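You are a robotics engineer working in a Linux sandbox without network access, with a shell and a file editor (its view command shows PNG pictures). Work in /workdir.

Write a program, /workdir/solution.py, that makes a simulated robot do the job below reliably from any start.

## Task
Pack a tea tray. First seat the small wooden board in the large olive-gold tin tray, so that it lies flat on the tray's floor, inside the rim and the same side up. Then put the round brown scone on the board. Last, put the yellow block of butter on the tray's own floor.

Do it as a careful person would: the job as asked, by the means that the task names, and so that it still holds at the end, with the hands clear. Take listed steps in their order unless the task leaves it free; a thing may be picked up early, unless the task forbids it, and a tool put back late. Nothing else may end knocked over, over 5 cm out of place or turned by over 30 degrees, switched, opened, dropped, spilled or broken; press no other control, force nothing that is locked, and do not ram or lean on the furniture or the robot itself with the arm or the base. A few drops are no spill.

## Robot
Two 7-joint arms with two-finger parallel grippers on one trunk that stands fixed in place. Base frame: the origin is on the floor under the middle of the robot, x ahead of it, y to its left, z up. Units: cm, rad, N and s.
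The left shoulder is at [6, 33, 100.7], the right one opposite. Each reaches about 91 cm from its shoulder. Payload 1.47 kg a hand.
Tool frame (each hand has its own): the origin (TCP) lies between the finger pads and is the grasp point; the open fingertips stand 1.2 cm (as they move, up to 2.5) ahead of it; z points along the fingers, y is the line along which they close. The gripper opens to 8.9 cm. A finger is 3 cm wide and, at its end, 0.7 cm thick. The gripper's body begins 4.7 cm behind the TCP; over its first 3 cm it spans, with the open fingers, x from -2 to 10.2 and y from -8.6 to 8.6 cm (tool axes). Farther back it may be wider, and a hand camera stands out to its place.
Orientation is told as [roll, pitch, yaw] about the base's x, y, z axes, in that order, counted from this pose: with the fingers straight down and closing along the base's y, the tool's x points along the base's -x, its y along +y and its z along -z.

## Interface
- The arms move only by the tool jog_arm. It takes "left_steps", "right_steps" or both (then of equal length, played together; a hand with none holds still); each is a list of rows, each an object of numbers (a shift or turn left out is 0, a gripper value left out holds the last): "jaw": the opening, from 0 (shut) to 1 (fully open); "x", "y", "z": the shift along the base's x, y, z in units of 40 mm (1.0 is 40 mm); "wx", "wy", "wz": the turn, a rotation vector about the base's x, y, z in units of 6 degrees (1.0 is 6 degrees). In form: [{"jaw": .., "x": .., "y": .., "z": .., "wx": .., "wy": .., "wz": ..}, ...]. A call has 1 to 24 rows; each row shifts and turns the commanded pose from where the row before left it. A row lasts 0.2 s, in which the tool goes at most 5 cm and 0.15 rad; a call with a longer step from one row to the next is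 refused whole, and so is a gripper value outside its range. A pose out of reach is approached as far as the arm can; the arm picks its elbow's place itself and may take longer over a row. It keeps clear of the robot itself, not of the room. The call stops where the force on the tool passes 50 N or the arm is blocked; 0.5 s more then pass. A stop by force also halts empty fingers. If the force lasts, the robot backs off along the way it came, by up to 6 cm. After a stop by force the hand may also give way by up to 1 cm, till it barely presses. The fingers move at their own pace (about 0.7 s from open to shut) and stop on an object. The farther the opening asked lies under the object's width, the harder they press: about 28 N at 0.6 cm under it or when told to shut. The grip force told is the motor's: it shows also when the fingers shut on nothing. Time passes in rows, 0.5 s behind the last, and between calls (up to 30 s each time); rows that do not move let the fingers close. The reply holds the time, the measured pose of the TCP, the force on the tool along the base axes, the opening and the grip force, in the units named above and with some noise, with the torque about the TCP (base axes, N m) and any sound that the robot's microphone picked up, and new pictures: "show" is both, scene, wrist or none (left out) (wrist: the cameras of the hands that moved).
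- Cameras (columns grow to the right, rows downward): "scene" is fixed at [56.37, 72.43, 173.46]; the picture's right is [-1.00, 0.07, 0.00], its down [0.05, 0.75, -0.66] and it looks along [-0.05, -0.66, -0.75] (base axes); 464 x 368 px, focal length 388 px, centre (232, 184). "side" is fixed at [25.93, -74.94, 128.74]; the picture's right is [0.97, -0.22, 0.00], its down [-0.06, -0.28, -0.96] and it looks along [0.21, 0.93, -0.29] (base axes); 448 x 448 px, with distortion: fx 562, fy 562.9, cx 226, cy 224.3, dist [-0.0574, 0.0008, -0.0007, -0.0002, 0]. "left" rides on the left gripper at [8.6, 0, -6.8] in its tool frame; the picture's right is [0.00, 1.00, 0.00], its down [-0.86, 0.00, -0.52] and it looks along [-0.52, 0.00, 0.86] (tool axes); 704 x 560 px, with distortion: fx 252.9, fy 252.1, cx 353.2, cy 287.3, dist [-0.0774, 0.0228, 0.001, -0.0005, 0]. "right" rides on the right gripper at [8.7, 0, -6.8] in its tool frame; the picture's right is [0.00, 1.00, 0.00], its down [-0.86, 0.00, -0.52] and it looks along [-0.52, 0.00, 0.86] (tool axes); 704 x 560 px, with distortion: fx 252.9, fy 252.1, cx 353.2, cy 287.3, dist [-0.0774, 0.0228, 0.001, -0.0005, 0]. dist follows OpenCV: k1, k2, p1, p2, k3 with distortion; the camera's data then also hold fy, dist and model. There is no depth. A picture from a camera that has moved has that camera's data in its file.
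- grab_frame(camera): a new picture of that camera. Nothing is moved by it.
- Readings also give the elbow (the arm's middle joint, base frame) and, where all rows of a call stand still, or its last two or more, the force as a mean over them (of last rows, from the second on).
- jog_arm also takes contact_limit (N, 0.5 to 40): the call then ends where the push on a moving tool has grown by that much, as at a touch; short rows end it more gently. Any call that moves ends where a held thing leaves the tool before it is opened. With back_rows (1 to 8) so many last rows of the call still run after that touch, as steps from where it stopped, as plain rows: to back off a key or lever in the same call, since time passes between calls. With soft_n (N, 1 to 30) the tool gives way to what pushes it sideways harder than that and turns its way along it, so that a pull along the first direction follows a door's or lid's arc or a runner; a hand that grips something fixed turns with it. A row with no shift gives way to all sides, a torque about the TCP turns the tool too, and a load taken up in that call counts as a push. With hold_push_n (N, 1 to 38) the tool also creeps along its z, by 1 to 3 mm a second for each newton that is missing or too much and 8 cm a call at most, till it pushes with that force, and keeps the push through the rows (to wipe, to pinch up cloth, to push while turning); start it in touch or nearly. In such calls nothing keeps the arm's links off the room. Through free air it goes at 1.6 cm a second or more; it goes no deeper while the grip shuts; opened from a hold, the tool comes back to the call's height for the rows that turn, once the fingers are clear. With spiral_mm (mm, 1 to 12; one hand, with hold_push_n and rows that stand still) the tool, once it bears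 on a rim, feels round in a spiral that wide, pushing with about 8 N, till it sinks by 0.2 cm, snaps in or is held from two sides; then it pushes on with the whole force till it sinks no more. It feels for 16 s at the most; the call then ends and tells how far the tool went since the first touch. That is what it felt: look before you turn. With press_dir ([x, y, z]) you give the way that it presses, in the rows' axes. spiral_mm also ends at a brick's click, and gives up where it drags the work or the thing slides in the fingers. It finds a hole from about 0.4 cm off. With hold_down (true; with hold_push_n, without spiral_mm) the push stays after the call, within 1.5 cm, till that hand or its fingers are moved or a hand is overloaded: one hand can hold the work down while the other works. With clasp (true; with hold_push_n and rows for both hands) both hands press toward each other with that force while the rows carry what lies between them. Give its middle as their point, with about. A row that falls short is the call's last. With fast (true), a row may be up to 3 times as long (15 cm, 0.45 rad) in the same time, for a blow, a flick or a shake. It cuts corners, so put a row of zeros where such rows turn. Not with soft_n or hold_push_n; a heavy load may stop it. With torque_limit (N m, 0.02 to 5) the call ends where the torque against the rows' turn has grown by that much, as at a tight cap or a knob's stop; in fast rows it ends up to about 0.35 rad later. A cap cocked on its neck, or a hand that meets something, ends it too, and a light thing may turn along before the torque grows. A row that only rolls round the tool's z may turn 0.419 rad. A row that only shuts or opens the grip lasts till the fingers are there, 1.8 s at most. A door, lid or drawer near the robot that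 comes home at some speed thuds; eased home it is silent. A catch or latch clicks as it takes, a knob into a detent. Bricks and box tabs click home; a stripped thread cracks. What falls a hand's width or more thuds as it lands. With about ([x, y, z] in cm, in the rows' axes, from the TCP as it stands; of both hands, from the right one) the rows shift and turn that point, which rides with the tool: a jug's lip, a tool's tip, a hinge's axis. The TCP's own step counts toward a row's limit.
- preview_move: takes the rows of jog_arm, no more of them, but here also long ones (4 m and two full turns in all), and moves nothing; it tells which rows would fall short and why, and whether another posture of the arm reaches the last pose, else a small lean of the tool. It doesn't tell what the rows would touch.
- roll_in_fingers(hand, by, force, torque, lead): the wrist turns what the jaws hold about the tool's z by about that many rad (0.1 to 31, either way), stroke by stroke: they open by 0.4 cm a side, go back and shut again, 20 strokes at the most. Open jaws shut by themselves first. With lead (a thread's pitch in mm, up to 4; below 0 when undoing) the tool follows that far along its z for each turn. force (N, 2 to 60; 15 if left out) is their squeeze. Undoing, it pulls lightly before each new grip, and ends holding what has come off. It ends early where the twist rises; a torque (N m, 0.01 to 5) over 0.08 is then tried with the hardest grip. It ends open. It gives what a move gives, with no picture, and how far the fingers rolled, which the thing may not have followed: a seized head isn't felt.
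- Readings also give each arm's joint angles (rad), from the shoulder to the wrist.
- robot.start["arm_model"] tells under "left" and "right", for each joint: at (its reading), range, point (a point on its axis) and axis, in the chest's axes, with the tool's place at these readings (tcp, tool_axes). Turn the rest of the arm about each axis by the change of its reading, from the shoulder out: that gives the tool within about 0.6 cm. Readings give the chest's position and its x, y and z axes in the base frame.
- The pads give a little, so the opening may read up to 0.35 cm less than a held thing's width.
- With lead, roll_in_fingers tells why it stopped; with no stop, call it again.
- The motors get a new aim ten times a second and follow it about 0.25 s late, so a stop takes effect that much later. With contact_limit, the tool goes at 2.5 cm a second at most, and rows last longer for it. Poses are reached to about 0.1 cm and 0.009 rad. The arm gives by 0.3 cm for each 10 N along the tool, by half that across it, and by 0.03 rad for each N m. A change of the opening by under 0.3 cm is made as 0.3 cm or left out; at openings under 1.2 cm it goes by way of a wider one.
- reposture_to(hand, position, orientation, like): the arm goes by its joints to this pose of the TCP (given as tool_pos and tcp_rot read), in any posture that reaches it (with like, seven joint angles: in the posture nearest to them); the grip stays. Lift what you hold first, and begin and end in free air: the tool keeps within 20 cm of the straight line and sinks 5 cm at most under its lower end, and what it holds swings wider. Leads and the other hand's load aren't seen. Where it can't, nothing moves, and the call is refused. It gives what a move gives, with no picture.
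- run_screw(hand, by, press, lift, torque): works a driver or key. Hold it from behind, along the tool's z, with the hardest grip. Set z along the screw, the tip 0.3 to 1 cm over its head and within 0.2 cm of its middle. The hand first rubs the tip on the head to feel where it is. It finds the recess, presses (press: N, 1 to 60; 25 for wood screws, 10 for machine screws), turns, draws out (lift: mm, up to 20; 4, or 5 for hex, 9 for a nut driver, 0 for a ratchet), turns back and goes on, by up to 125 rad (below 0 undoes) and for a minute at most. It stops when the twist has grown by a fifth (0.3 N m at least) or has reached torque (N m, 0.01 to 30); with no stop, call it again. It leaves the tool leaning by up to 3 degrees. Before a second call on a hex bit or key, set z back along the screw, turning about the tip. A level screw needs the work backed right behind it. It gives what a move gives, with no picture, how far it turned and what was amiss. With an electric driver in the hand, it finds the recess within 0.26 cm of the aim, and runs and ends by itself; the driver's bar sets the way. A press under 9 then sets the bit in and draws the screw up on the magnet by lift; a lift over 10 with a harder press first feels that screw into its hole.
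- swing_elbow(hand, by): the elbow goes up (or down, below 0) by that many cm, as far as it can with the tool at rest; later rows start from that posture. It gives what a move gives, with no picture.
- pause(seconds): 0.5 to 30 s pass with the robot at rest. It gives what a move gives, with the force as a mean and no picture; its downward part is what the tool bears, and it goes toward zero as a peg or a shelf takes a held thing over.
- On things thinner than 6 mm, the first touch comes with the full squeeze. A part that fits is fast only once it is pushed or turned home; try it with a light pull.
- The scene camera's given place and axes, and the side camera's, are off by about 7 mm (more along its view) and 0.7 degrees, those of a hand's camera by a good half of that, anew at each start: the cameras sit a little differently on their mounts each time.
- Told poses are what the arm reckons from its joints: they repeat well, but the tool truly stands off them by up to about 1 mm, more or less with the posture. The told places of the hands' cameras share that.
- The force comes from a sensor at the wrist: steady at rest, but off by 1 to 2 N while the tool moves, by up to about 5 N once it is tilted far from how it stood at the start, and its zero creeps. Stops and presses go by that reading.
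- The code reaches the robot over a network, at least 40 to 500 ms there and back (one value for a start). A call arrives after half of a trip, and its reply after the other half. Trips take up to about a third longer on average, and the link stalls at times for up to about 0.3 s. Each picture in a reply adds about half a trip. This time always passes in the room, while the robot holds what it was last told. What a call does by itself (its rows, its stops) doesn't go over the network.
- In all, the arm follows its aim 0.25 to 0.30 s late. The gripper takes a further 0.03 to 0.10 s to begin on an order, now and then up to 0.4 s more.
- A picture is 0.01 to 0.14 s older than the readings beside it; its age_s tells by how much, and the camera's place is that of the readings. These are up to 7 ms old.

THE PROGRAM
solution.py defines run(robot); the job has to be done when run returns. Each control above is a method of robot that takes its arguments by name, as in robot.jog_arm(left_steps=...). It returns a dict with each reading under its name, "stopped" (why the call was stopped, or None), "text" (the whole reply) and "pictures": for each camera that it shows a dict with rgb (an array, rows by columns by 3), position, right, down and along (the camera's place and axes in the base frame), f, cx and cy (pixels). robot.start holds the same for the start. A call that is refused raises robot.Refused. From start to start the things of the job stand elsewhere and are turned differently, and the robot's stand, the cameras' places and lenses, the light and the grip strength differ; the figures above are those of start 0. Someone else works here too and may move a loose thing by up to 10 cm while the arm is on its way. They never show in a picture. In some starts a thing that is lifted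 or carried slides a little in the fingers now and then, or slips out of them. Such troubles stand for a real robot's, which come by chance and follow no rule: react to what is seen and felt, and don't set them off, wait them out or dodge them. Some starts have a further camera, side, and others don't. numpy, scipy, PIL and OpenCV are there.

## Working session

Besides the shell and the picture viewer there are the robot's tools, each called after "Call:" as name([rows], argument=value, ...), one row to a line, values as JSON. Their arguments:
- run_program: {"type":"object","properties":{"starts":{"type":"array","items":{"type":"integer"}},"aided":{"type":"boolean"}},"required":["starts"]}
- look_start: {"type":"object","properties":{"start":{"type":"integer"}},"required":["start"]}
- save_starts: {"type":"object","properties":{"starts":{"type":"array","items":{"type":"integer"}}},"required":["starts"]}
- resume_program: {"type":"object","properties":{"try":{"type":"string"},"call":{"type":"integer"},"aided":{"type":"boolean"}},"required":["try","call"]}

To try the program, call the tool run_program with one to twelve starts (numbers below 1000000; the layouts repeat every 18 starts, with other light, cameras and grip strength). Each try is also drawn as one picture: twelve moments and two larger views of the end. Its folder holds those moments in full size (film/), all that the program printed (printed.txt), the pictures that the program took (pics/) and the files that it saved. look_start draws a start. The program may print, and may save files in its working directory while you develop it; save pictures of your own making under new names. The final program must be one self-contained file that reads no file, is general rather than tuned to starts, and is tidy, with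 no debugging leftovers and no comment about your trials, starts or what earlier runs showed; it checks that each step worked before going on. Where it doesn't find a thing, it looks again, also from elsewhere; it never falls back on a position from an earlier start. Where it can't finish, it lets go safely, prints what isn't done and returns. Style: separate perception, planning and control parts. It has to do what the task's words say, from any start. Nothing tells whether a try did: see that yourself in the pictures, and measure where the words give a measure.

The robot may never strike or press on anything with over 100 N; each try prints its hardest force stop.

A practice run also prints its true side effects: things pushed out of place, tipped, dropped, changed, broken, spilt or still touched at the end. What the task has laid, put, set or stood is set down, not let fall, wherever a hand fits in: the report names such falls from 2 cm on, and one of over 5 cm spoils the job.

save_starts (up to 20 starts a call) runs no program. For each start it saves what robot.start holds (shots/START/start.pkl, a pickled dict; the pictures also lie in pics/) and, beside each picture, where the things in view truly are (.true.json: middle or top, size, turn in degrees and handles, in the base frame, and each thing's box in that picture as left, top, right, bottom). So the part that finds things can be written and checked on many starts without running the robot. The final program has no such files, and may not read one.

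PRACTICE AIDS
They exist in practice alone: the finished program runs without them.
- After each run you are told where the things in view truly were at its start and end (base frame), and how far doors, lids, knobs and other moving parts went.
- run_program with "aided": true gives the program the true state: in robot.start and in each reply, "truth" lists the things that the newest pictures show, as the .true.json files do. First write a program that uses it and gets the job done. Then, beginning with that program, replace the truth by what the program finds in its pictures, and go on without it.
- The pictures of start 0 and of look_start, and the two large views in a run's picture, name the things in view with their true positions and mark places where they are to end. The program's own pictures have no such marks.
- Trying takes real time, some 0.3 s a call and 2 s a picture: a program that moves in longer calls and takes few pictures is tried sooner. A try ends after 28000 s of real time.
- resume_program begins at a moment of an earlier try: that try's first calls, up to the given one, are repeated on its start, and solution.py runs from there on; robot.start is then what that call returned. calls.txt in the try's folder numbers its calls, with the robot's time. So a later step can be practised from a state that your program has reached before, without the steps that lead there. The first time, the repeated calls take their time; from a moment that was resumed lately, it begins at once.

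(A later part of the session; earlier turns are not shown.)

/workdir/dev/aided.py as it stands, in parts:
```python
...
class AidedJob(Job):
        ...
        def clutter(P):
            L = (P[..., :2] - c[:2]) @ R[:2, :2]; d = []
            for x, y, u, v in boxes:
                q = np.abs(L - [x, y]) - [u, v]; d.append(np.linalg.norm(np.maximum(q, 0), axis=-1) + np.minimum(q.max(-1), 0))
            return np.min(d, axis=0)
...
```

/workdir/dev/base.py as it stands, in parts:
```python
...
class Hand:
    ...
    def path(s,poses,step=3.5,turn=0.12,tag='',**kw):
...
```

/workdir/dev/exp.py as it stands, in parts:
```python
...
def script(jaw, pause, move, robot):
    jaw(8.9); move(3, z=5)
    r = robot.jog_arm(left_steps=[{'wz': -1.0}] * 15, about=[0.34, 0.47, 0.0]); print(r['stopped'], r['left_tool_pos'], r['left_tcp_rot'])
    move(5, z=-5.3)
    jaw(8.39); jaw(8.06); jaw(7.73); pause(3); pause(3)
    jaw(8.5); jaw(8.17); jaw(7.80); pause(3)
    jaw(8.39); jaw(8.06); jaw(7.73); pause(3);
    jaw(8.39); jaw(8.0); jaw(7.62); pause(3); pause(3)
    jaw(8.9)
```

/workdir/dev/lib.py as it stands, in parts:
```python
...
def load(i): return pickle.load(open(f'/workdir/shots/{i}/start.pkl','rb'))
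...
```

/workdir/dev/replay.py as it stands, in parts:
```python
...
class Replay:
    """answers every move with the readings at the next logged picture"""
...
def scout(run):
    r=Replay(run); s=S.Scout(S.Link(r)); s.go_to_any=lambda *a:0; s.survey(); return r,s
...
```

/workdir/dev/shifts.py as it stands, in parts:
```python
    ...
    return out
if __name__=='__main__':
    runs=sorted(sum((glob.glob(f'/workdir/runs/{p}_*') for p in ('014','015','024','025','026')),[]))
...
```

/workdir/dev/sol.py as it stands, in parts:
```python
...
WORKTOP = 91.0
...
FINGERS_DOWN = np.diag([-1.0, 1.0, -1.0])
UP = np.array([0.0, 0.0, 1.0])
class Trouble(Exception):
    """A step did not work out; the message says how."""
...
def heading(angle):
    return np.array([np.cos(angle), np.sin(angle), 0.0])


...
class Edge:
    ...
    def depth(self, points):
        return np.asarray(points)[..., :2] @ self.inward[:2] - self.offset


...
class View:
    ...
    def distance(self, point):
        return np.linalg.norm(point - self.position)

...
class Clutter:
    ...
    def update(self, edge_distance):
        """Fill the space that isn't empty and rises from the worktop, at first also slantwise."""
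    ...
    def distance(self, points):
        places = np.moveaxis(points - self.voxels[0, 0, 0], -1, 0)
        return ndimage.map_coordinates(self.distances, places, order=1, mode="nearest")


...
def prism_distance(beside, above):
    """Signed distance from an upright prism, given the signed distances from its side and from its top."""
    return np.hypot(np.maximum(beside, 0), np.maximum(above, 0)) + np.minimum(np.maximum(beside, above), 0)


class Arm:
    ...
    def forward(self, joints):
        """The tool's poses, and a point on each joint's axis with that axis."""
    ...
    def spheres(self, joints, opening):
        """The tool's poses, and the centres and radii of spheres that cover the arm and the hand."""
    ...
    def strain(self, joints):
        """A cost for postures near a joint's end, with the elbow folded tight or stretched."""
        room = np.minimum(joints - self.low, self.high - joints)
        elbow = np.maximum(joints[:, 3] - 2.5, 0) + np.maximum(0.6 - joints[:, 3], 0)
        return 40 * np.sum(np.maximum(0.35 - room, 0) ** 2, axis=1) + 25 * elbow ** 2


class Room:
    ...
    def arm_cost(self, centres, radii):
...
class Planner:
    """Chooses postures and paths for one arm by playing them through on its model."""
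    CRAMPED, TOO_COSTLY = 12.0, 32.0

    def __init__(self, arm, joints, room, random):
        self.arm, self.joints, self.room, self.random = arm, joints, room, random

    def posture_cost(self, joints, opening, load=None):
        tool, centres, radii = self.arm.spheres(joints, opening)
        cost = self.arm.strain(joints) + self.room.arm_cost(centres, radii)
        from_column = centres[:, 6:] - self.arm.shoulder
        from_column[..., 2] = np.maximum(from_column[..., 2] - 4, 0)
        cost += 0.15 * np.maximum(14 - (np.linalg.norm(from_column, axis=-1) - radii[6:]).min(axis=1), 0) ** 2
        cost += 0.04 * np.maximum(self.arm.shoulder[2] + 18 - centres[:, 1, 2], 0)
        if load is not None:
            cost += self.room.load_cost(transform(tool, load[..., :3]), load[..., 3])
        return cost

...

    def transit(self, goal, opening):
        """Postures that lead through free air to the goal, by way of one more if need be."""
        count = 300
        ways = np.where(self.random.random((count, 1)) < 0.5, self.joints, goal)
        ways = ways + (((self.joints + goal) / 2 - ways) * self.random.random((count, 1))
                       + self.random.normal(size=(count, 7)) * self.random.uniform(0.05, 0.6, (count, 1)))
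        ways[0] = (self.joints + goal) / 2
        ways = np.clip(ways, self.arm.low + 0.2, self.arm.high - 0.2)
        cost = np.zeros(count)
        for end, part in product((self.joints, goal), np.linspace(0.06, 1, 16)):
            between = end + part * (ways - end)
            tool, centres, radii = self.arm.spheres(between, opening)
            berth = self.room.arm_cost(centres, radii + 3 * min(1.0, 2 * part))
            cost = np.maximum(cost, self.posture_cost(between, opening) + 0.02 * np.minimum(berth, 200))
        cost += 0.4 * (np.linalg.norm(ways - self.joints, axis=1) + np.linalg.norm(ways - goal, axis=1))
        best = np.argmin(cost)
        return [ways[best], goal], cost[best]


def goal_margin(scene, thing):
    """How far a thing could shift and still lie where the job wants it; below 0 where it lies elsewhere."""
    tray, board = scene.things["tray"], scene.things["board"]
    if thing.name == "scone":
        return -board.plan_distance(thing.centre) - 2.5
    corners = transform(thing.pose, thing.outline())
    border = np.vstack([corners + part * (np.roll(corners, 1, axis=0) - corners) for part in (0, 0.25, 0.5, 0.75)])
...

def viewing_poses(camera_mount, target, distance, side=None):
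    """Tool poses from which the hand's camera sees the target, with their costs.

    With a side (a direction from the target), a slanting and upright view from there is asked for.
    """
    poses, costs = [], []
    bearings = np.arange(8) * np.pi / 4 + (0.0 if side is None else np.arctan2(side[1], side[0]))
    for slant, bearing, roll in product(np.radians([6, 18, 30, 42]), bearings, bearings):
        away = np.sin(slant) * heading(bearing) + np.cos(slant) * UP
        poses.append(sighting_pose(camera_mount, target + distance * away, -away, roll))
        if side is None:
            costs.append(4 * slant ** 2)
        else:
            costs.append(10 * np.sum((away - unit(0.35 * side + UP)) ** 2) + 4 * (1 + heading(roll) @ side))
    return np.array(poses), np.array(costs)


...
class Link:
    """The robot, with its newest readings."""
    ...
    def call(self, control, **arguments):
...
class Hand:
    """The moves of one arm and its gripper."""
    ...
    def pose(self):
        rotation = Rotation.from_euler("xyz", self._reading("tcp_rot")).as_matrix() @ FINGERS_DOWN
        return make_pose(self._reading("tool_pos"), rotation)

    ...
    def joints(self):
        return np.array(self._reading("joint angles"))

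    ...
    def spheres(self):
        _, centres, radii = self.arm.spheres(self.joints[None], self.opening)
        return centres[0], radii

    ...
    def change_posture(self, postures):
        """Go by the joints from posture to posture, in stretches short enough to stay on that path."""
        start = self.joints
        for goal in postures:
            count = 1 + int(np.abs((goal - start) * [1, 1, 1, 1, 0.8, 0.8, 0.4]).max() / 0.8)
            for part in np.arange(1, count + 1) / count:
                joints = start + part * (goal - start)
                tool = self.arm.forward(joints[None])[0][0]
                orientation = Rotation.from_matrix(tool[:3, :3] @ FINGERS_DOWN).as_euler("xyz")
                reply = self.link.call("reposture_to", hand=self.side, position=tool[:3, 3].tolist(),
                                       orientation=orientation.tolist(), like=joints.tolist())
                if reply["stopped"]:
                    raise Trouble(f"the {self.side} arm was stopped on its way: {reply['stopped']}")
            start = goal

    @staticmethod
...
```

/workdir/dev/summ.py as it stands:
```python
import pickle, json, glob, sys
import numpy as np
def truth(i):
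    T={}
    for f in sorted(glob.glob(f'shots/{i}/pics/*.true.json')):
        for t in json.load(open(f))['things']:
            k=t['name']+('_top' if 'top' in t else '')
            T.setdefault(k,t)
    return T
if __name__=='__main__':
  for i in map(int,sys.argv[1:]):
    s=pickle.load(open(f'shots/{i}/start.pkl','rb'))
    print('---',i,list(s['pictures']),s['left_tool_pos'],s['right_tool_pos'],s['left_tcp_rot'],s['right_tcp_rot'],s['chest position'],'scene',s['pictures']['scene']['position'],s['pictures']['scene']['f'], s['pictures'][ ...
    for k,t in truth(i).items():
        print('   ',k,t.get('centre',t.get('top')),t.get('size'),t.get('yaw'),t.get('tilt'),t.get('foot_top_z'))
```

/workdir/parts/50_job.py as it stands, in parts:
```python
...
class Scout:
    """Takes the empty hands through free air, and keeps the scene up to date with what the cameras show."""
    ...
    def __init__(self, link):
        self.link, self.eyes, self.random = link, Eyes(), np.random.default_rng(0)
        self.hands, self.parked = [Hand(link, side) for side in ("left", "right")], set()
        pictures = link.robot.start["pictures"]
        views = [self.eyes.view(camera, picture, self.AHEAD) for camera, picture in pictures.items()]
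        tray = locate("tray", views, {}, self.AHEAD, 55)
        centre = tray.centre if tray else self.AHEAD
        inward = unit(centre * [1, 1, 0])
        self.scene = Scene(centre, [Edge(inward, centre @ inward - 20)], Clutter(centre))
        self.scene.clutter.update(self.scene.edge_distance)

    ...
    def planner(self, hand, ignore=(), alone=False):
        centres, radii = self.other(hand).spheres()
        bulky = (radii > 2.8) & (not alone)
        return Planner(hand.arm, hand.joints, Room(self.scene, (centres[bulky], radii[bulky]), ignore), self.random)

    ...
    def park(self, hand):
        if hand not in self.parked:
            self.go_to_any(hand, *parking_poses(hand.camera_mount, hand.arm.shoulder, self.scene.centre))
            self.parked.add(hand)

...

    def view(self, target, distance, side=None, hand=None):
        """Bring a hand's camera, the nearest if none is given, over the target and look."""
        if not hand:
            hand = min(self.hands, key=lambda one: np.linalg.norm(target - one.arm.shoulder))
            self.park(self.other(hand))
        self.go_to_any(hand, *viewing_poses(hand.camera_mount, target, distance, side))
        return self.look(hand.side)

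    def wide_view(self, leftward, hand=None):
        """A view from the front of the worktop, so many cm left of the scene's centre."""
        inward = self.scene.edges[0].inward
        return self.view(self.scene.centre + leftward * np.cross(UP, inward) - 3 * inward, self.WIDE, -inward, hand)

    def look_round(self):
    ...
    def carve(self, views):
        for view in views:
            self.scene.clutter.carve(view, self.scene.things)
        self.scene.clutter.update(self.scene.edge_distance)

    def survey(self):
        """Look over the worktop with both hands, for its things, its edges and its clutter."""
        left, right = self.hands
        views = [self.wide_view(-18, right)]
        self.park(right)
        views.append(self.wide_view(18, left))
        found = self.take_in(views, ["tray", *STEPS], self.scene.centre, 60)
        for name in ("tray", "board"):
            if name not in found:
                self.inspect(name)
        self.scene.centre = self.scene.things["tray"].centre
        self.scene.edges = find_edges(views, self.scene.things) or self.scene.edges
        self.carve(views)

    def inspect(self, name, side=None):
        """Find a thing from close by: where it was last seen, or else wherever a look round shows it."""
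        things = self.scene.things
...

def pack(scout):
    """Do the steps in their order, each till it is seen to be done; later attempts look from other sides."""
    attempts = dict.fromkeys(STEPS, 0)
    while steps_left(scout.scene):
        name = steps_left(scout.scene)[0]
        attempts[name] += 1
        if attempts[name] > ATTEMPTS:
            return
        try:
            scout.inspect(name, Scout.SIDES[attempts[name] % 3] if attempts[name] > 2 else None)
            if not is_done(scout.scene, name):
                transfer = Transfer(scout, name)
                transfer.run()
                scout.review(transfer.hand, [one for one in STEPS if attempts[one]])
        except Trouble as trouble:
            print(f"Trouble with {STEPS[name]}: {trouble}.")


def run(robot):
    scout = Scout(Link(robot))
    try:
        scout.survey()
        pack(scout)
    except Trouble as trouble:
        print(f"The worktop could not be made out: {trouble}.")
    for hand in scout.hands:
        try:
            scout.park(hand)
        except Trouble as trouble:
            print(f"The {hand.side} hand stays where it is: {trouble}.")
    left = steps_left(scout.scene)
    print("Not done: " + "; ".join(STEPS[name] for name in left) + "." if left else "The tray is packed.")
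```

View /workdir/runs/029_start156/film.png

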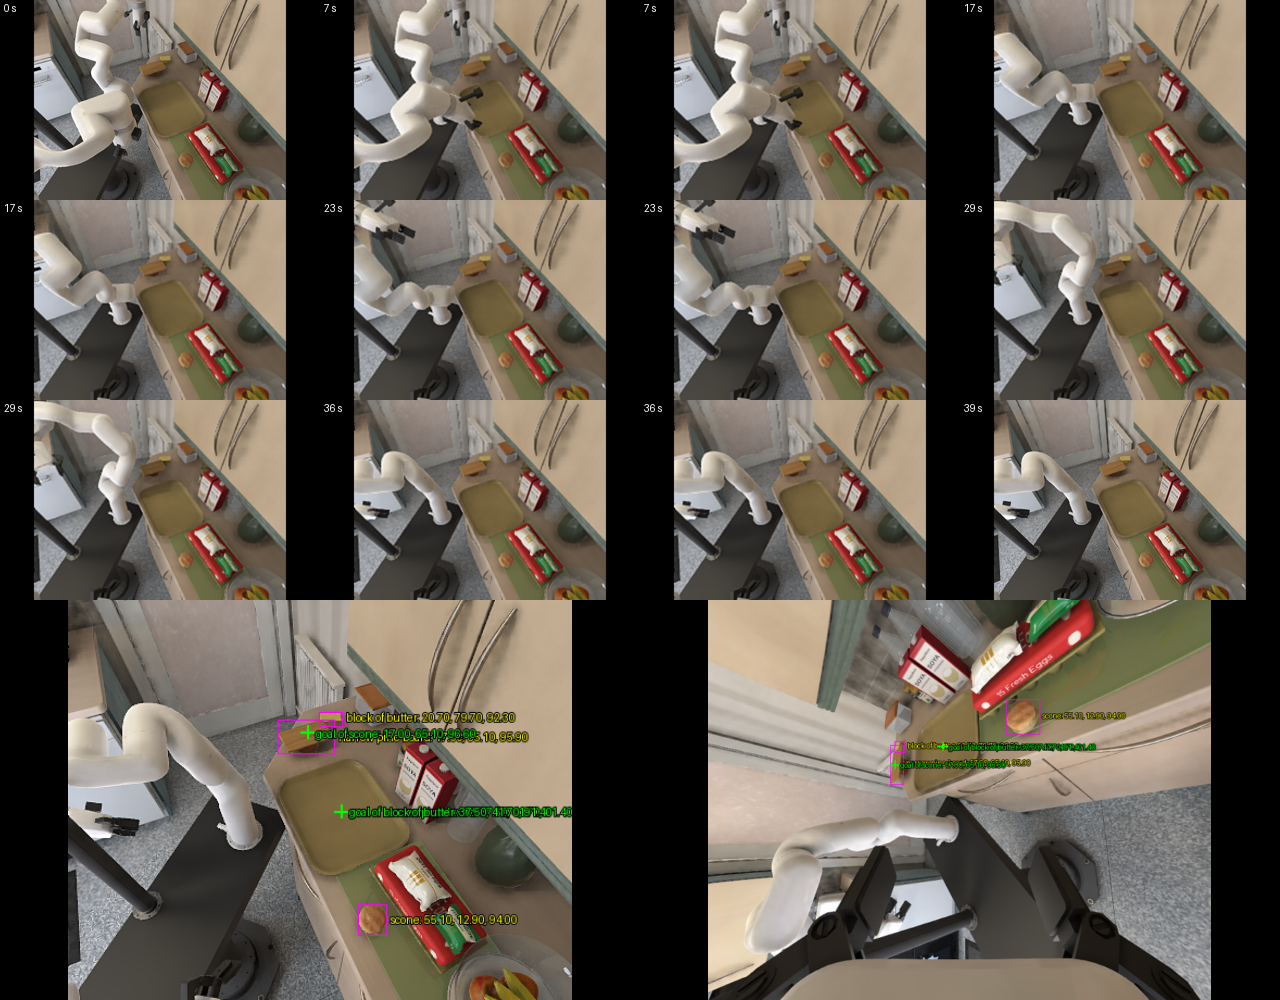

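```bash
cd /workdir; cat > /tmp/r2.py <<'E'
import sys; sys.path[:0]=['/workdir/dev']
from replay import *
for run in ('runs/029_start156','runs/026_start138'):
    r=Replay(run); s=S.Scout(S.Link(r))
    print(run,s.scene.edges[0])
    for l in open(run+'/calls.jsonl'):
        d=json.loads(l)
        if d['n']>11: break
        if 'left_joint angles' not in d: continue
        s.link.readings.update({k:v for k,v in d.items()})
        for h in s.hands:
            if d['n'] and d['kw'].get('hand')!=h.side: continue
            P=s.planner(h); tool,c,rad=h.arm.spheres(h.joints[None],h.opening); R=P.room
            big=rad>2.8
            cup=(S.prism_distance(S.CUPBOARD_SETBACK-R.front.depth(c),S.WORKTOP+S.CUPBOARD_RISE-c[...,2])-rad)[0,big].min()
            clut=(R.clutter.distance(c)-rad)[0]
            oth=min((np.linalg.norm(c[0,big]-a,axis=1)-b-rad[big]).min() for a,b in zip(R.other_centres,R.other_radii))
            print(d['n'],h.side,h.pose[:3,3],h.joints,'like',np.array(d['kw'].get('like',[])),'cost %.1f strain %.1f cup %.1f clutter %.1f (%d) other %.1f'%(P.posture_cost(h.joints[None],h.opening)[0],h.arm.strain(h.joints[None])[0],cup,clut.min(),clut.argmin(),oth))
    print(s.hands[0].arm.low,s.hands[0].arm.high)
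E
python3 /tmp/r2.py; grep -c REFUSED runs/0[12]*/log.txt | grep -v ":0" | tr '\n' ' '
```

```text
runs/029_start156 Edge(inward=array([0.65, 0.76, 0.  ]), offset=np.float64(35.43297613328112))
0 left [  6.82  73.03 117.58] [-1.49 -0.2  -0.06  1.65 -0.01  1.69  1.6 ] like [] cost 36.8 strain 0.0 cup -2.8 clutter -1.8 (0) other 19.6
0 right [ 31.67   4.71 114.85] [ 0.9  -0.04  0.07  1.56  0.    1.62 -2.17] like [] cost 0.2 strain 0.0 cup 32.7 clutter 2.3 (10) other 19.6
1 right [ 27.91   6.29 125.47] [ 0.91 -0.22  0.16  1.54 -0.04  1.5  -1.66] like [ 0.98 -0.22  0.11  1.54 -0.06  1.5  -1.65] cost 0.0 strain 0.0 cup 37.7 clutter 10.6 (13) other 13.4
2 right [ 37.16  15.65 121.33] [ 0.82 -0.07  0.21  1.65 -0.1   0.97  0.2 ] like [ 0.88 -0.07  0.14  1.65 -0.1   0.97  0.2 ] cost 0.0 strain 0.0 cup 20.3 clutter 6.6 (18) other 20.0
4 right [ 40.47  -1.52 122.25] [ 0.82 -0.44 -0.16  1.99  0.26  0.99 -0.05] like [ 0.85 -0.44 -0.18  1.99  0.24  0.99 -0.03] cost 0.0 strain 0.0 cup 31.7 clutter 8.9 (10) other 35.5
5 right [ 38.7  -13.97 120.25] [ 0.85 -0.81 -0.54  2.33  0.61  1.02 -0.28] like [ 0.88 -0.82 -0.56  2.33  0.58  1.01 -0.26] cost 0.0 strain 0.0 cup 44.4 clutter 14.9 (9) other 48.4
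6 left [-34.4   38.14 144.72] [-2.01 -0.69 -0.65  1.51 -0.01  1.19  0.45] like [-1.53 -0.95 -0.6   1.48 -0.58  1.31  0.78] cost 5.0 strain 0.0 cup 32.9 clutter -0.9 (0) other 34.7
7 left [ -6.73  48.12 145.84] [-2.88 -0.51 -0.35  1.52  1.28  2.23 -0.39] like [-1.38 -1.07 -0.45  1.64  0.24  1.5   0.23] cost 28.4 strain 1.2 cup 20.8 clutter -6.0 (0) other 42.5
8 left [  5.79  28.81 140.57] [-1.87 -0.83 -0.72  1.61  1.19  2.66 -0.69] like [-0.75 -1.45 -0.24  1.76  0.49  1.82  0.02] cost 1.3 strain 0.0 cup 34.4 clutter 1.0 (0) other 32.1
9 left [ -9.52  15.2  125.7 ] [ 2.04 -0.62  0.64  1.91 -0.65  2.01  1.55] like [-0.12 -1.82 -0.03  1.89  0.74  2.13 -0.19] cost 32.4 strain 0.0 cup 10.5 clutter -6.9 (0) other 53.3
10 left [-13.3   23.14 102.44] [ 2.    0.09  1.12  2.12 -0.39  2.21  0.97] like [ 2.01  0.09  1.11  2.12 -0.39  2.21  0.98] cost 10.1 strain 0.0 cup 29.5 clutter -2.5 (0) other 51.7
11 left [-14.57  13.22  96.59] [ 2.09  0.3   0.43  1.87 -0.16  2.06  1.15] like [ 2.13  0.3   0.38  1.87 -0.16  2.06  1.14] cost 3.3 strain 0.0 cup 32.6 clutter -0.1 (0) other 38.3
[-3.05 -2.02 -3.05 -0.05 -3.05 -1.66 -3.05] [3.05 2.06 3.05 3.16 3.05 3.11 3.05]
runs/026_start138 Edge(inward=array([0.66, 0.75, 0.  ]), offset=np.float64(36.969839374838315))
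0 left [  6.85  73.04 120.29] [-1.5  -0.16 -0.04  1.53 -0.01  1.77  1.6 ] like [] cost 20.6 strain 0.0 cup -1.0 clutter -0.8 (0) other 26.1
0 right [ 38.95   4.18 112.  ] [ 0.76  0.09  0.09  1.5  -0.01  1.55 -2.29] like [] cost 5.9 strain 0.0 cup 29.7 clutter -1.2 (10) other 26.1
1 right [ 17.72   4.17 149.83] [ 0.83 -0.48  0.36  1.36 -0.17  1.24 -1.68] like [ 0.82 -0.48  0.36  1.35 -0.16  1.24 -1.68] cost 0.0 strain 0.0 cup 54.1 clutter 17.9 (10) other 23.3
2 right [ 29.78  11.75 137.67] [ 0.9  -0.25  0.21  1.48 -0.14  1.11 -0.74] like [ 0.91 -0.25  0.2   1.47 -0.14  1.11 -0.74] cost 0.0 strain 0.0 cup 35.1 clutter 10.2 (25) other 18.1
3 right [ 38.39  16.53 121.42] [ 0.78 -0.02  0.24  1.59 -0.11  0.97  0.2 ] like [ 0.99 -0.01  0.03  1.59 -0.12  0.98  0.21] cost 0.0 strain 0.0 cup 20.2 clutter 6.7 (10) other 21.0
5 right [ 41.37  -1.   121.59] [ 0.76 -0.39 -0.11  1.96  0.29  1.   -0.07] like [ 0.77 -0.39 -0.13  1.96  0.28  1.   -0.07] cost 0.0 strain 0.0 cup 31.7 clutter 8.4 (9) other 36.3
6 right [ 39.03 -13.85 120.3 ] [ 0.75 -0.77 -0.48  2.33  0.69  1.04 -0.34] like [ 0.77 -0.77 -0.49  2.33  0.68  1.04 -0.34] cost 0.0 strain 0.0 cup 45.6 clutter 15.7 (9) other 49.3
7 left [-21.26  48.11 121.34] [-1.54 -0.78 -0.77  1.77 -0.1   1.8   0.58] like [-1.54 -0.78 -0.77  1.77 -0.1   1.8   0.58] cost 0.0 strain 0.0 cup 38.7 clutter 5.0 (0) other 36.4
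8 left [ -0.95  53.5  125.08] [-1.29 -0.94 -0.38  1.93 -0.01  1.81  0.22] like [-1.25 -0.96 -0.39  1.93 -0.03  1.81  0.24] cost 0.0 strain 0.0 cup 19.7 clutter 6.7 (28) other 37.6
9 left [ 15.42  45.01 124.16] [-0.95 -1.14 -0.01  2.08  0.04  1.81 -0.1 ] like [-0.97 -1.13 -0.01  2.08  0.04  1.81 -0.1 ] cost 0.2 strain 0.0 cup 11.6 clutter 6.3 (30) other 38.9
11 left [ 16.57  52.49 120.01] [-1.1  -0.98  0.    2.17  0.02  1.65  0.12] like [-1.12 -0.98  0.01  2.17  0.03  1.65  0.11] cost 0.1 strain 0.0 cup 4.9 clutter 5.2 (18) other 38.7
[-3.05 -2.02 -3.05 -0.05 -3.05 -1.66 -3.05] [3.05 2.06 3.05 3.16 3.05 3.11 3.05]
runs/011_start12/log.txt:1 runs/013_start102/log.txt:1 runs/014_start103/log.txt:1 runs/014_start110/log.txt:1 runs/015_start120/log.txt:1 runs/026_start138/log.txt:2 runs/029_start156/log.txt:6 
```

```bash
cd /workdir; cat > dev/devi.py <<'E'
import sys,json,glob,numpy as np
R=[]
for pat in sys.argv[1:]:
  for run in sorted(glob.glob(pat)):
    last={}
    for l in open(run+'/calls.jsonl'):
        d=json.loads(l)
        if d['call']=='reposture_to':
            h=d['kw']['hand']; dev=np.abs(np.subtract(d[h+'_joint angles'],d['kw']['like'])).max()
            R.append((dev,np.linalg.norm(np.subtract(d[h+'_tool_pos'],last[h+'_tool_pos'])),d[h+'_tool_pos'][0],d[h+'_tool_pos'][2],run[-12:],d['n'],h))
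        last.update(d)
A=np.array([r[:4] for r in R]); print(len(A))
for k,n in enumerate(('dev','step','x','z')): print(n,np.percentile(A[:,k],[0,1,50,90,99,100]).round(2))
for r in sorted(R,reverse=True)[:14]: print(np.round(r[:4],2),*r[4:])
E
python3 dev/devi.py 'runs/01[345]_*' 'runs/02[45689]_*'; grep -B2 REFUSED runs/014_start103/log.txt runs/014_start110/log.txt | cut -c1-150; ls shots | tr '\n' ' '; cat dev/fake.py | head -40
```

```text
2469
dev [0.   0.   0.02 0.07 0.18 3.45]
step [ 0.16  2.23 10.23 23.01 42.3  75.67]
x [-34.4    5.61  48.78  65.6   78.6   84.92]
z [ 77.14  97.62 114.71 121.82 137.69 169.68]
[  3.45   3.94  11.14 121.42] 015_start120 11 left
[  2.16  25.31  -9.52 125.7 ] 029_start156 9 left
[  1.5   29.44  -6.73 145.84] 029_start156 7 left
[  1.18  18.31 -14.85 130.36] 015_start120 7 left
[  1.12  23.61   5.79 140.57] 029_start156 8 left
[  0.72  46.35   3.76 144.95] 026_start144 6 left
[  0.71  25.5   51.95 117.12] 014_start114 129 left
[  0.57  60.45 -34.4  144.72] 029_start156 6 left
[  0.49  17.35  41.81 139.4 ] 014_start114 128 left
[  0.43  40.31  21.66 148.72] 026_start142 1 right
[  0.4   10.76  71.88 105.38] 029_start158 105 left
[  0.27   5.05  65.46 105.8 ] 014_start111 73 left
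[  0.27   6.68  63.97 108.08] 026_start145 85 left
[  0.25  17.78  50.33 101.69] 024_start114 73 left
runs/014_start103/log.txt-Trouble with putting the butter on the tray's floor: the butter has slipped out of the fingers.
runs/014_start103/log.txt-   102 rep l t 197.3 [30.85, -21.02, 108.04] F [-1.6, -0.9, -1.0] w 7.15 g 0.0 
runs/014_start103/log.txt:   103 reposture_to REFUSED it found no way there; nothing moved
--
runs/014_start110/log.txt-run butter ok
runs/014_start110/log.txt-   91 rep l t 165.3 [25.3, -20.6, 129.98] F [-1.1, -1.4, -0.1] w 6.35 g 0.0 
runs/014_start110/log.txt:   92 reposture_to REFUSED it found no way there; nothing moved
0 1 10 11 12 13 14 15 16 17 18 19 2 20 21 22 23 24 25 26 27 28 29 3 30 31 32 33 34 35 4 5 6 7 8 9 # kinematic stand-in for the robot: checks the planner offline
import sys, time, pickle; sys.path[:0]=['/workdir','/workdir/dev']
import numpy as np, solution as S
from summ import truth
np.set_printoptions(precision=2, suppress=True, linewidth=200)
class Fake:
    class Refused(Exception): pass
    def __init__(s,i): s.start=pickle.load(open(f'/workdir/shots/{i}/start.pkl','rb')); s.start['truth']=list(truth(i).values())
for i in map(int,sys.argv[1:]):
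    j=S.AidedJob(Fake(i)); j.survey(); print('== start',i)
    for name in ('board','scone','butter'):
        t=time.time()
        plans=[(h,*j.plan_pick(h,name)) for h in j.hands]
        h,g,o=min(plans,key=lambda p:p[2].cost[0]); G=g[o.row[0]]
        print(name,h.side,[round(p[2].cost[0],1) for p in plans],'gcost %.1f w %.0f'%(G.cost,G.width),'z',G.closed[:3,2],'x',G.closed[:3,0],'q',o.last[0],'%.1fs'%(time.time()-t))
        if name=='board':
            P,c=S.board_seats(j.scene,G.held); k=np.argmin(c+np.linalg.norm(S.difference(G.closed,P)[1],axis=1)); j.scene.things['board']=S.Thing('board',P[k]@G.held)
        if name=='scone':
            b=j.scene.things['board']; j.scene.things['scone']=S.Thing.resting('scone',b.centre,0,b.top)
```

```bash
cd /workdir; cat > dev/detours.py <<'E'
import sys,re,glob,numpy as np
R=[]
for pat in sys.argv[1:]:
  for run in sorted(glob.glob(pat)):
    L=open(run+'/log.txt').read().split('\n'); import json
    st=json.loads(open(run+'/calls.jsonl').readline()); pos={'l':np.array(st['left_tool_pos']),'r':np.array(st['right_tool_pos'])}; path=None; prev=''
    for i,l in enumerate(L):
        m=re.match(r' +(\d+) (\w+) ([lr]) t [\d.]+ \[(.*?)\]',l)
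        if m:
            p=np.array(eval(m[4]))
            if m[2]=='rep': path=(path or [pos[m[3]]])+[p]; n=m[1]; h=m[3]
            pos[m[3]]=p
        elif 'travel' in l and path:
            P=np.array(path); ln=np.linalg.norm(np.diff(P,axis=0),axis=1).sum(); d=np.linalg.norm(P[0]-P[-1])
            R.append((ln-d,d,P[:,0].min(),P[:,2].min(),P[:,2].max(),run[-12:],n,h,P[0],P[-1],L[i+1][:28].strip())); path=None
A=np.array([r[0] for r in R]); print(len(A),np.percentile(A,[50,90,97,99,100]).round(1))
for r in sorted(R,key=lambda r:-r[0])[:18]: print(np.round(r[:5]),*r[5:8],r[8].round(),r[9].round(),r[10])
E
python3 dev/detours.py 'runs/01[345]_*' 'runs/02[45689]_*'
```

```text
1168 [  1.4  12.9  39.5  96.8 142.2]
[142.  12.  10. 103. 109.] 014_start114 94 l [ 71.  25. 104.] [ 61.  27. 109.] 95 grab_frame left
[134.  18.  31.  96. 105.] 029_start158 116 l [ 78.  38. 105.] [ 75.  20. 105.] 117 grab_frame left
[130.  13.  24. 100. 112.] 015_start118 76 l [ 69.  14. 106.] [ 79.  21. 100.] 77 jog l t 170.7 [78.76,
[127.  12.  37. 100. 108.] 015_start122 77 l [ 76.  33. 106.] [ 84.  27. 100.] 78 jog l t 155.2 [84.31,
[124.  13.  27. 104. 124.] 024_start136 112 l [ 81.  19. 104.] [ 69.  24. 107.] 113 grab_frame left
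[124.  17.  20.  83. 106.] 028_start133 177 l [ 60.  54. 106.] [68. 40. 99.] 178 jog l t 346.8 [68.2,
[121.  12.  29. 100. 116.] 024_start136 86 l [ 69.  24. 106.] [ 78.  21. 100.] 87 jog l t 170.9 [78.26,
[112.  11.  11. 114. 170.] 024_start127 4 r [ 37. -11. 114.] [ 36. -19. 121.] 5 grab_frame right
[111.  11.  39.  97. 106.] 029_start158 111 l [ 73.  28. 106.] [ 78.  38. 105.] 112 grab_frame left
[103.  16.  -2.  99. 113.] 015_start124 17 l [ 50.  20. 113.] [51. 28. 99.] 18 jog l t 44.3 [51.48, 2
[102.  14.  29.  77. 108.] 028_start133 166 l [ 55.  45. 108.] [66. 45. 99.] 167 jog l t 328.2 [65.76,
[101.  14.  32.  99. 107.] 026_start143 104 l [ 68.  38. 103.] [ 63.  51. 107.] 105 grab_frame left
[ 95.  12.  26. 104. 109.] 014_start114 124 l [ 71.  25. 104.] [ 60.  27. 109.] 125 grab_frame left
[ 92.  12.  42. 100. 128.] 015_start115 74 l [ 56.  46. 108.] [ 62.  41. 100.] 75 jog l t 163.6 [61.78,
[ 87.  15.  42. 100. 139.] 014_start114 131 l [ 60.  27. 109.] [ 71.  22. 100.] 132 jog l t 233.5 [71.12,
[ 80.  15.  49. 100. 128.] 013_start101 84 l [ 61.  29. 108.] [ 74.  33. 100.] 85 jog l t 179.5 [73.72,
[ 74.  17.   4. 114. 145.] 026_start144 8 l [ 37.  39. 114.] [ 31.  25. 121.] 9 grab_frame left
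[ 73.  19.  25. 100. 118.] 029_start151 127 l [ 62.  14. 101.] [ 53.  12. 118.] 128 grab_frame left
```

```bash
cd /workdir; cp dev/sol.py dev/solution_unaided_v3.py; python3 - <<'E'
def sub(path, old, new):
    s=open(path).read()
    assert s.count(old)==1,(path,old,s.count(old))
    open(path,'w').write(s.replace(old,new))
P='parts/30_planning.py'
s=open(P).read()
a=s.index('    def transit(self')
s=s[:a]+'''    def transit(self, goal, opening):
        """Postures that lead through free air to the goal by way of one more, and their cost.

        What counts is how long and how costly the way is, and its worst rise in cost: the start can't be helped.
        """
        count, parts = 300, np.linspace(0, 1, 17)
        ways = np.where(self.random.random((count, 1)) < 0.5, self.joints, goal)
        ways = ways + (((self.joints + goal) / 2 - ways) * self.random.random((count, 1))
                       + self.random.normal(size=(count, 7)) * self.random.uniform(0.05, 0.6, (count, 1)))
        ways[0] = (self.joints + goal) / 2
        ways = np.clip(ways, self.arm.low + 0.2, self.arm.high - 0.2)
        postures, places, costs = [], [], []
        for end, part in chain(product([self.joints], parts), product([goal], parts[-2::-1])):
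            postures.append(end + part * (ways - end))
            tool, centres, radii = self.arm.spheres(postures[-1], opening)
            berth = self.room.arm_cost(centres, radii + 3 * min(1.0, 2 * part))
            places.append(tool[:, :3, 3])
            costs.append(self.posture_cost(postures[-1], opening) + 0.02 * np.minimum(berth, 200))
        turns, shifts = (np.linalg.norm(np.diff(series, axis=0), axis=-1) for series in (postures, places))
        costs = np.array(costs)
        totals = (np.max(costs - np.minimum.accumulate(costs), axis=0)
                  + np.sum(turns * (0.4 + 0.3 * costs[1:]) + 0.015 * shifts, axis=0))
        best = np.argmin(totals)
        return [ways[best], goal], totals[best]
'''
open(P,'w').write(s)
sub(P,'''    CRAMPED, TOO_COSTLY = 12.0, 32.0
''','''    CRAMPED, TOO_COSTLY = 12.0, 32.0
    WORKSPACE = ([-5.0, -np.inf, WORKTOP], [np.inf, np.inf, WORKTOP + 45])
''')
sub(P,'''        cost = self.arm.strain(joints) + self.room.arm_cost(centres, radii)
''','''        astray = tool[:, :3, 3] - np.clip(tool[:, :3, 3], *self.WORKSPACE)
        cost = self.arm.strain(joints) + self.room.arm_cost(centres, radii) + 0.03 * np.sum(astray ** 2, axis=1)
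''')
C='parts/40_control.py'
sub(C,'''            count = 1 + int(np.abs((goal - start) * [1, 1, 1, 1, 0.8, 0.8, 0.4]).max() / 0.8)
            for part in np.arange(1, count + 1) / count:
                joints = start + part * (goal - start)
                tool = self.arm.forward(joints[None])[0][0]
                orientation = Rotation.from_matrix(tool[:3, :3] @ FINGERS_DOWN).as_euler("xyz")
                reply = self.link.call("reposture_to", hand=self.side, position=tool[:3, 3].tolist(),
                                       orientation=orientation.tolist(), like=joints.tolist())
                if reply["stopped"]:
                    raise Trouble(f"the {self.side} arm was stopped on its way: {reply['stopped']}")
            start = goal
''','''            places = self.arm.forward(np.linspace(start, goal, 9))[0][:, :3, 3]
            length = np.linalg.norm(np.diff(places, axis=0), axis=1).sum()
            count = 1 + int(max(length / 25, np.abs((goal - start) * [1, 1, 1, 1, 0.8, 0.8, 0.4]).max() / 0.8))
            for joints in np.linspace(start, goal, count + 1)[1:]:
                self._take_posture(joints)
            start = goal

    def _take_posture(self, joints):
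        tool = self.arm.forward(joints[None])[0][0]
        orientation = Rotation.from_matrix(tool[:3, :3] @ FINGERS_DOWN).as_euler("xyz")
        reply = self.link.call("reposture_to", hand=self.side, position=tool[:3, 3].tolist(),
                               orientation=orientation.tolist(), like=joints.tolist())
        if reply["stopped"]:
            raise Trouble(f"the {self.side} arm was stopped on its way: {reply['stopped']}")
        if np.abs(self.joints - joints).max() > 0.6:
            raise Trouble(f"the {self.side} arm took another posture than was planned")
''')
M='parts/35_moves.py'
sub(M,'''def viewing_poses(camera_mount, target, distance, side=None):
    """Tool poses from which the hand's camera sees the target, with their costs.

    With a side (a direction from the target), a slanting and upright view from there is asked for.
    """''','''def viewing_poses(camera_mount, target, distance, side, upright):
    """Tool poses from which the hand's camera sees the target, with their costs.

    With a side (a direction from the target), a slanting view from there is asked for; if it is to be upright,
    the fingers hide nothing of what lies beyond the target.
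    """''')
sub(M,'''+ 4 * (1 + heading(roll) @ side))''','''+ 4 * upright * (1 + heading(roll) @ side))''')
J='parts/50_job.py'
sub(J,'''    def view(self, target, distance, side=None, hand=None):''','''    def view(self, target, distance, side=None, hand=None, upright=False):''')
sub(J,'''target, distance, side))''','''target, distance, side, upright))''')
sub(J,'''        return self.view(self.scene.centre + leftward * np.cross(UP, inward) - 3 * inward, self.WIDE, -inward, hand)
''','''        target = self.scene.centre + leftward * np.cross(UP, inward) - 3 * inward
        return self.view(target, self.WIDE, -inward, hand, upright=True)
''')
sub(J,'''        self.hands, self.parked = [Hand(link, side) for side in ("left", "right")], set()
''','''        self.hands, self.parked, self.surveyed = [Hand(link, side) for side in ("left", "right")], set(), False
''')
sub(J,'''        self.carve(views)

    def inspect''','''        self.carve(views)
        self.surveyed = True

    def inspect''')
sub(J,'''        try:
            scout.inspect(name,''','''        try:
            if not scout.surveyed:
                scout.survey()
            scout.inspect(name,''')
sub(J,'''    try:
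        scout.survey()
        pack(scout)
    except Trouble as trouble:
        print(f"The worktop could not be made out: {trouble}.")
''','''    pack(scout)
''')
E
sh dev/build.sh; awk 'length>120{print FILENAME": "FNR": "length}' dev/sol.py
cat > dev/first_moves.py <<'E'
import sys; sys.path[:0]=['/workdir/dev']
from replay import *
import importlib
M=importlib.import_module(sys.argv[1])
from multiprocessing import Pool
class Kin:
    class Refused(Exception): pass
    def __init__(s,start): s.start=start; s.P=[]
    def reposture_to(s,hand,position,orientation,like):
        s.P.append(position); return {hand+'_tool_pos':position,hand+'_tcp_rot':orientation,hand+'_joint angles':like,'stopped':None}
def one(src):
    st=pickle.load(open(src+'/start.pkl','rb')) if 'shots' in src else Replay(src).start
    r=Kin(st); s=M.Scout(M.Link(r)); s.look=lambda c:None; out=[]
    L,R=s.hands
    for h,f in ((R,lambda:s.wide_view(-18,R)),(R,lambda:s.park(R)),(L,lambda:s.wide_view(18,L))):
        r.P=[h.pose[:3,3]]; q=h.joints
        try: f()
        except M.Trouble as t: print(src,t); continue
        P=np.array(r.P); d=np.linalg.norm(np.diff(P,axis=0),axis=1)
        out.append((d.sum()-np.linalg.norm(P[0]-P[-1]),P[:,0].min(),P[:,2].min(),P[:,2].max(),d.max(),len(d),np.abs(h.joints-q).max(),src[-12:],h.side))
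    return out
if __name__=='__main__':
    srcs=[f'/workdir/shots/{i}' for i in range(18)]+['/workdir/shots/30']+['/workdir/runs/'+x for x in ('013_start102','015_start120','026_start138','029_start156','024_start127','026_start144','026_start142')]
    R=sum(Pool(2).map(one,srcs),[]); A=np.array([r[:7] for r in R])
    print('detour minx minz maxz step calls dq'); print(np.percentile(A,[0,50,90,100],axis=0).round(1))
    for r in sorted(R,reverse=True)[:6]: print(np.round(r[:7],1),*r[7:])
E
export OMP_NUM_THREADS=1; time python3 dev/first_moves.py solution_unaided_v3; time python3 dev/first_moves.py sol
```

```text
detour minx minz maxz step calls dq
[[  0.  -52.8 106.2 120.2   2.3   2.    0.4]
 [  2.5  34.5 119.9 123.3  13.1   2.    2.3]
 [ 56.9  38.7 121.3 144.8  40.4   4.    3.3]
 [190.6  43.7 121.4 169.7  67.1   5.    3.5]]
[190.6 -52.7 106.6 147.4  67.1   4.    2.2] dir/shots/12 left
[186.4 -52.8 106.2 144.7  66.4   4.    2.3] 029_start156 left
[176.9 -25.8 112.  165.6  53.    4.    2.5] 026_start138 right
[112.5  11.1 114.1 169.7  34.3   4.    3.3] 024_start127 right
[103.9  28.5 112.  165.9  50.5   4.    2. ] dir/shots/30 right
[ 82.6 -28.8 121.4 141.3  45.1   4.    1.5] 013_start102 left
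detour minx minz maxz step calls dq
[[  0.    2.7 112.  121.3   1.7   2.    0.4]
 [  0.3  35.3 120.  121.7   9.5   2.    2.1]
 [  3.7  38.8 121.3 123.6  21.2   3.    3.2]
 [  6.3  43.8 124.2 130.1  22.9   3.    3.5]]
[  6.3   2.9 120.3 128.3  20.8   2.    2. ] 026_start138 left
[  6.1   2.7 118.9 127.1  21.2   2.    2. ] 015_start120 left
[  5.2   4.7 122.1 130.1  22.5   2.    1.4] dir/shots/12 left
[  5.   28.6 114.8 121.3   6.8   3.    2.4] 029_start156 right
[  4.9  35.4 114.1 121.3   6.1   3.    2.9] 024_start127 right
[  4.4  33.  114.9 123.1   9.4   3.    3.4] 026_start142 right
real	1m25.416s
user	2m35.877s
sys	0m1.145s

real	1m26.632s
user	2m38.276s
sys	0m1.253s
```

```bash
cd /workdir; cp dev/logged.py solution.py; python3 -c "import solution"
```

```text
(no output)
```

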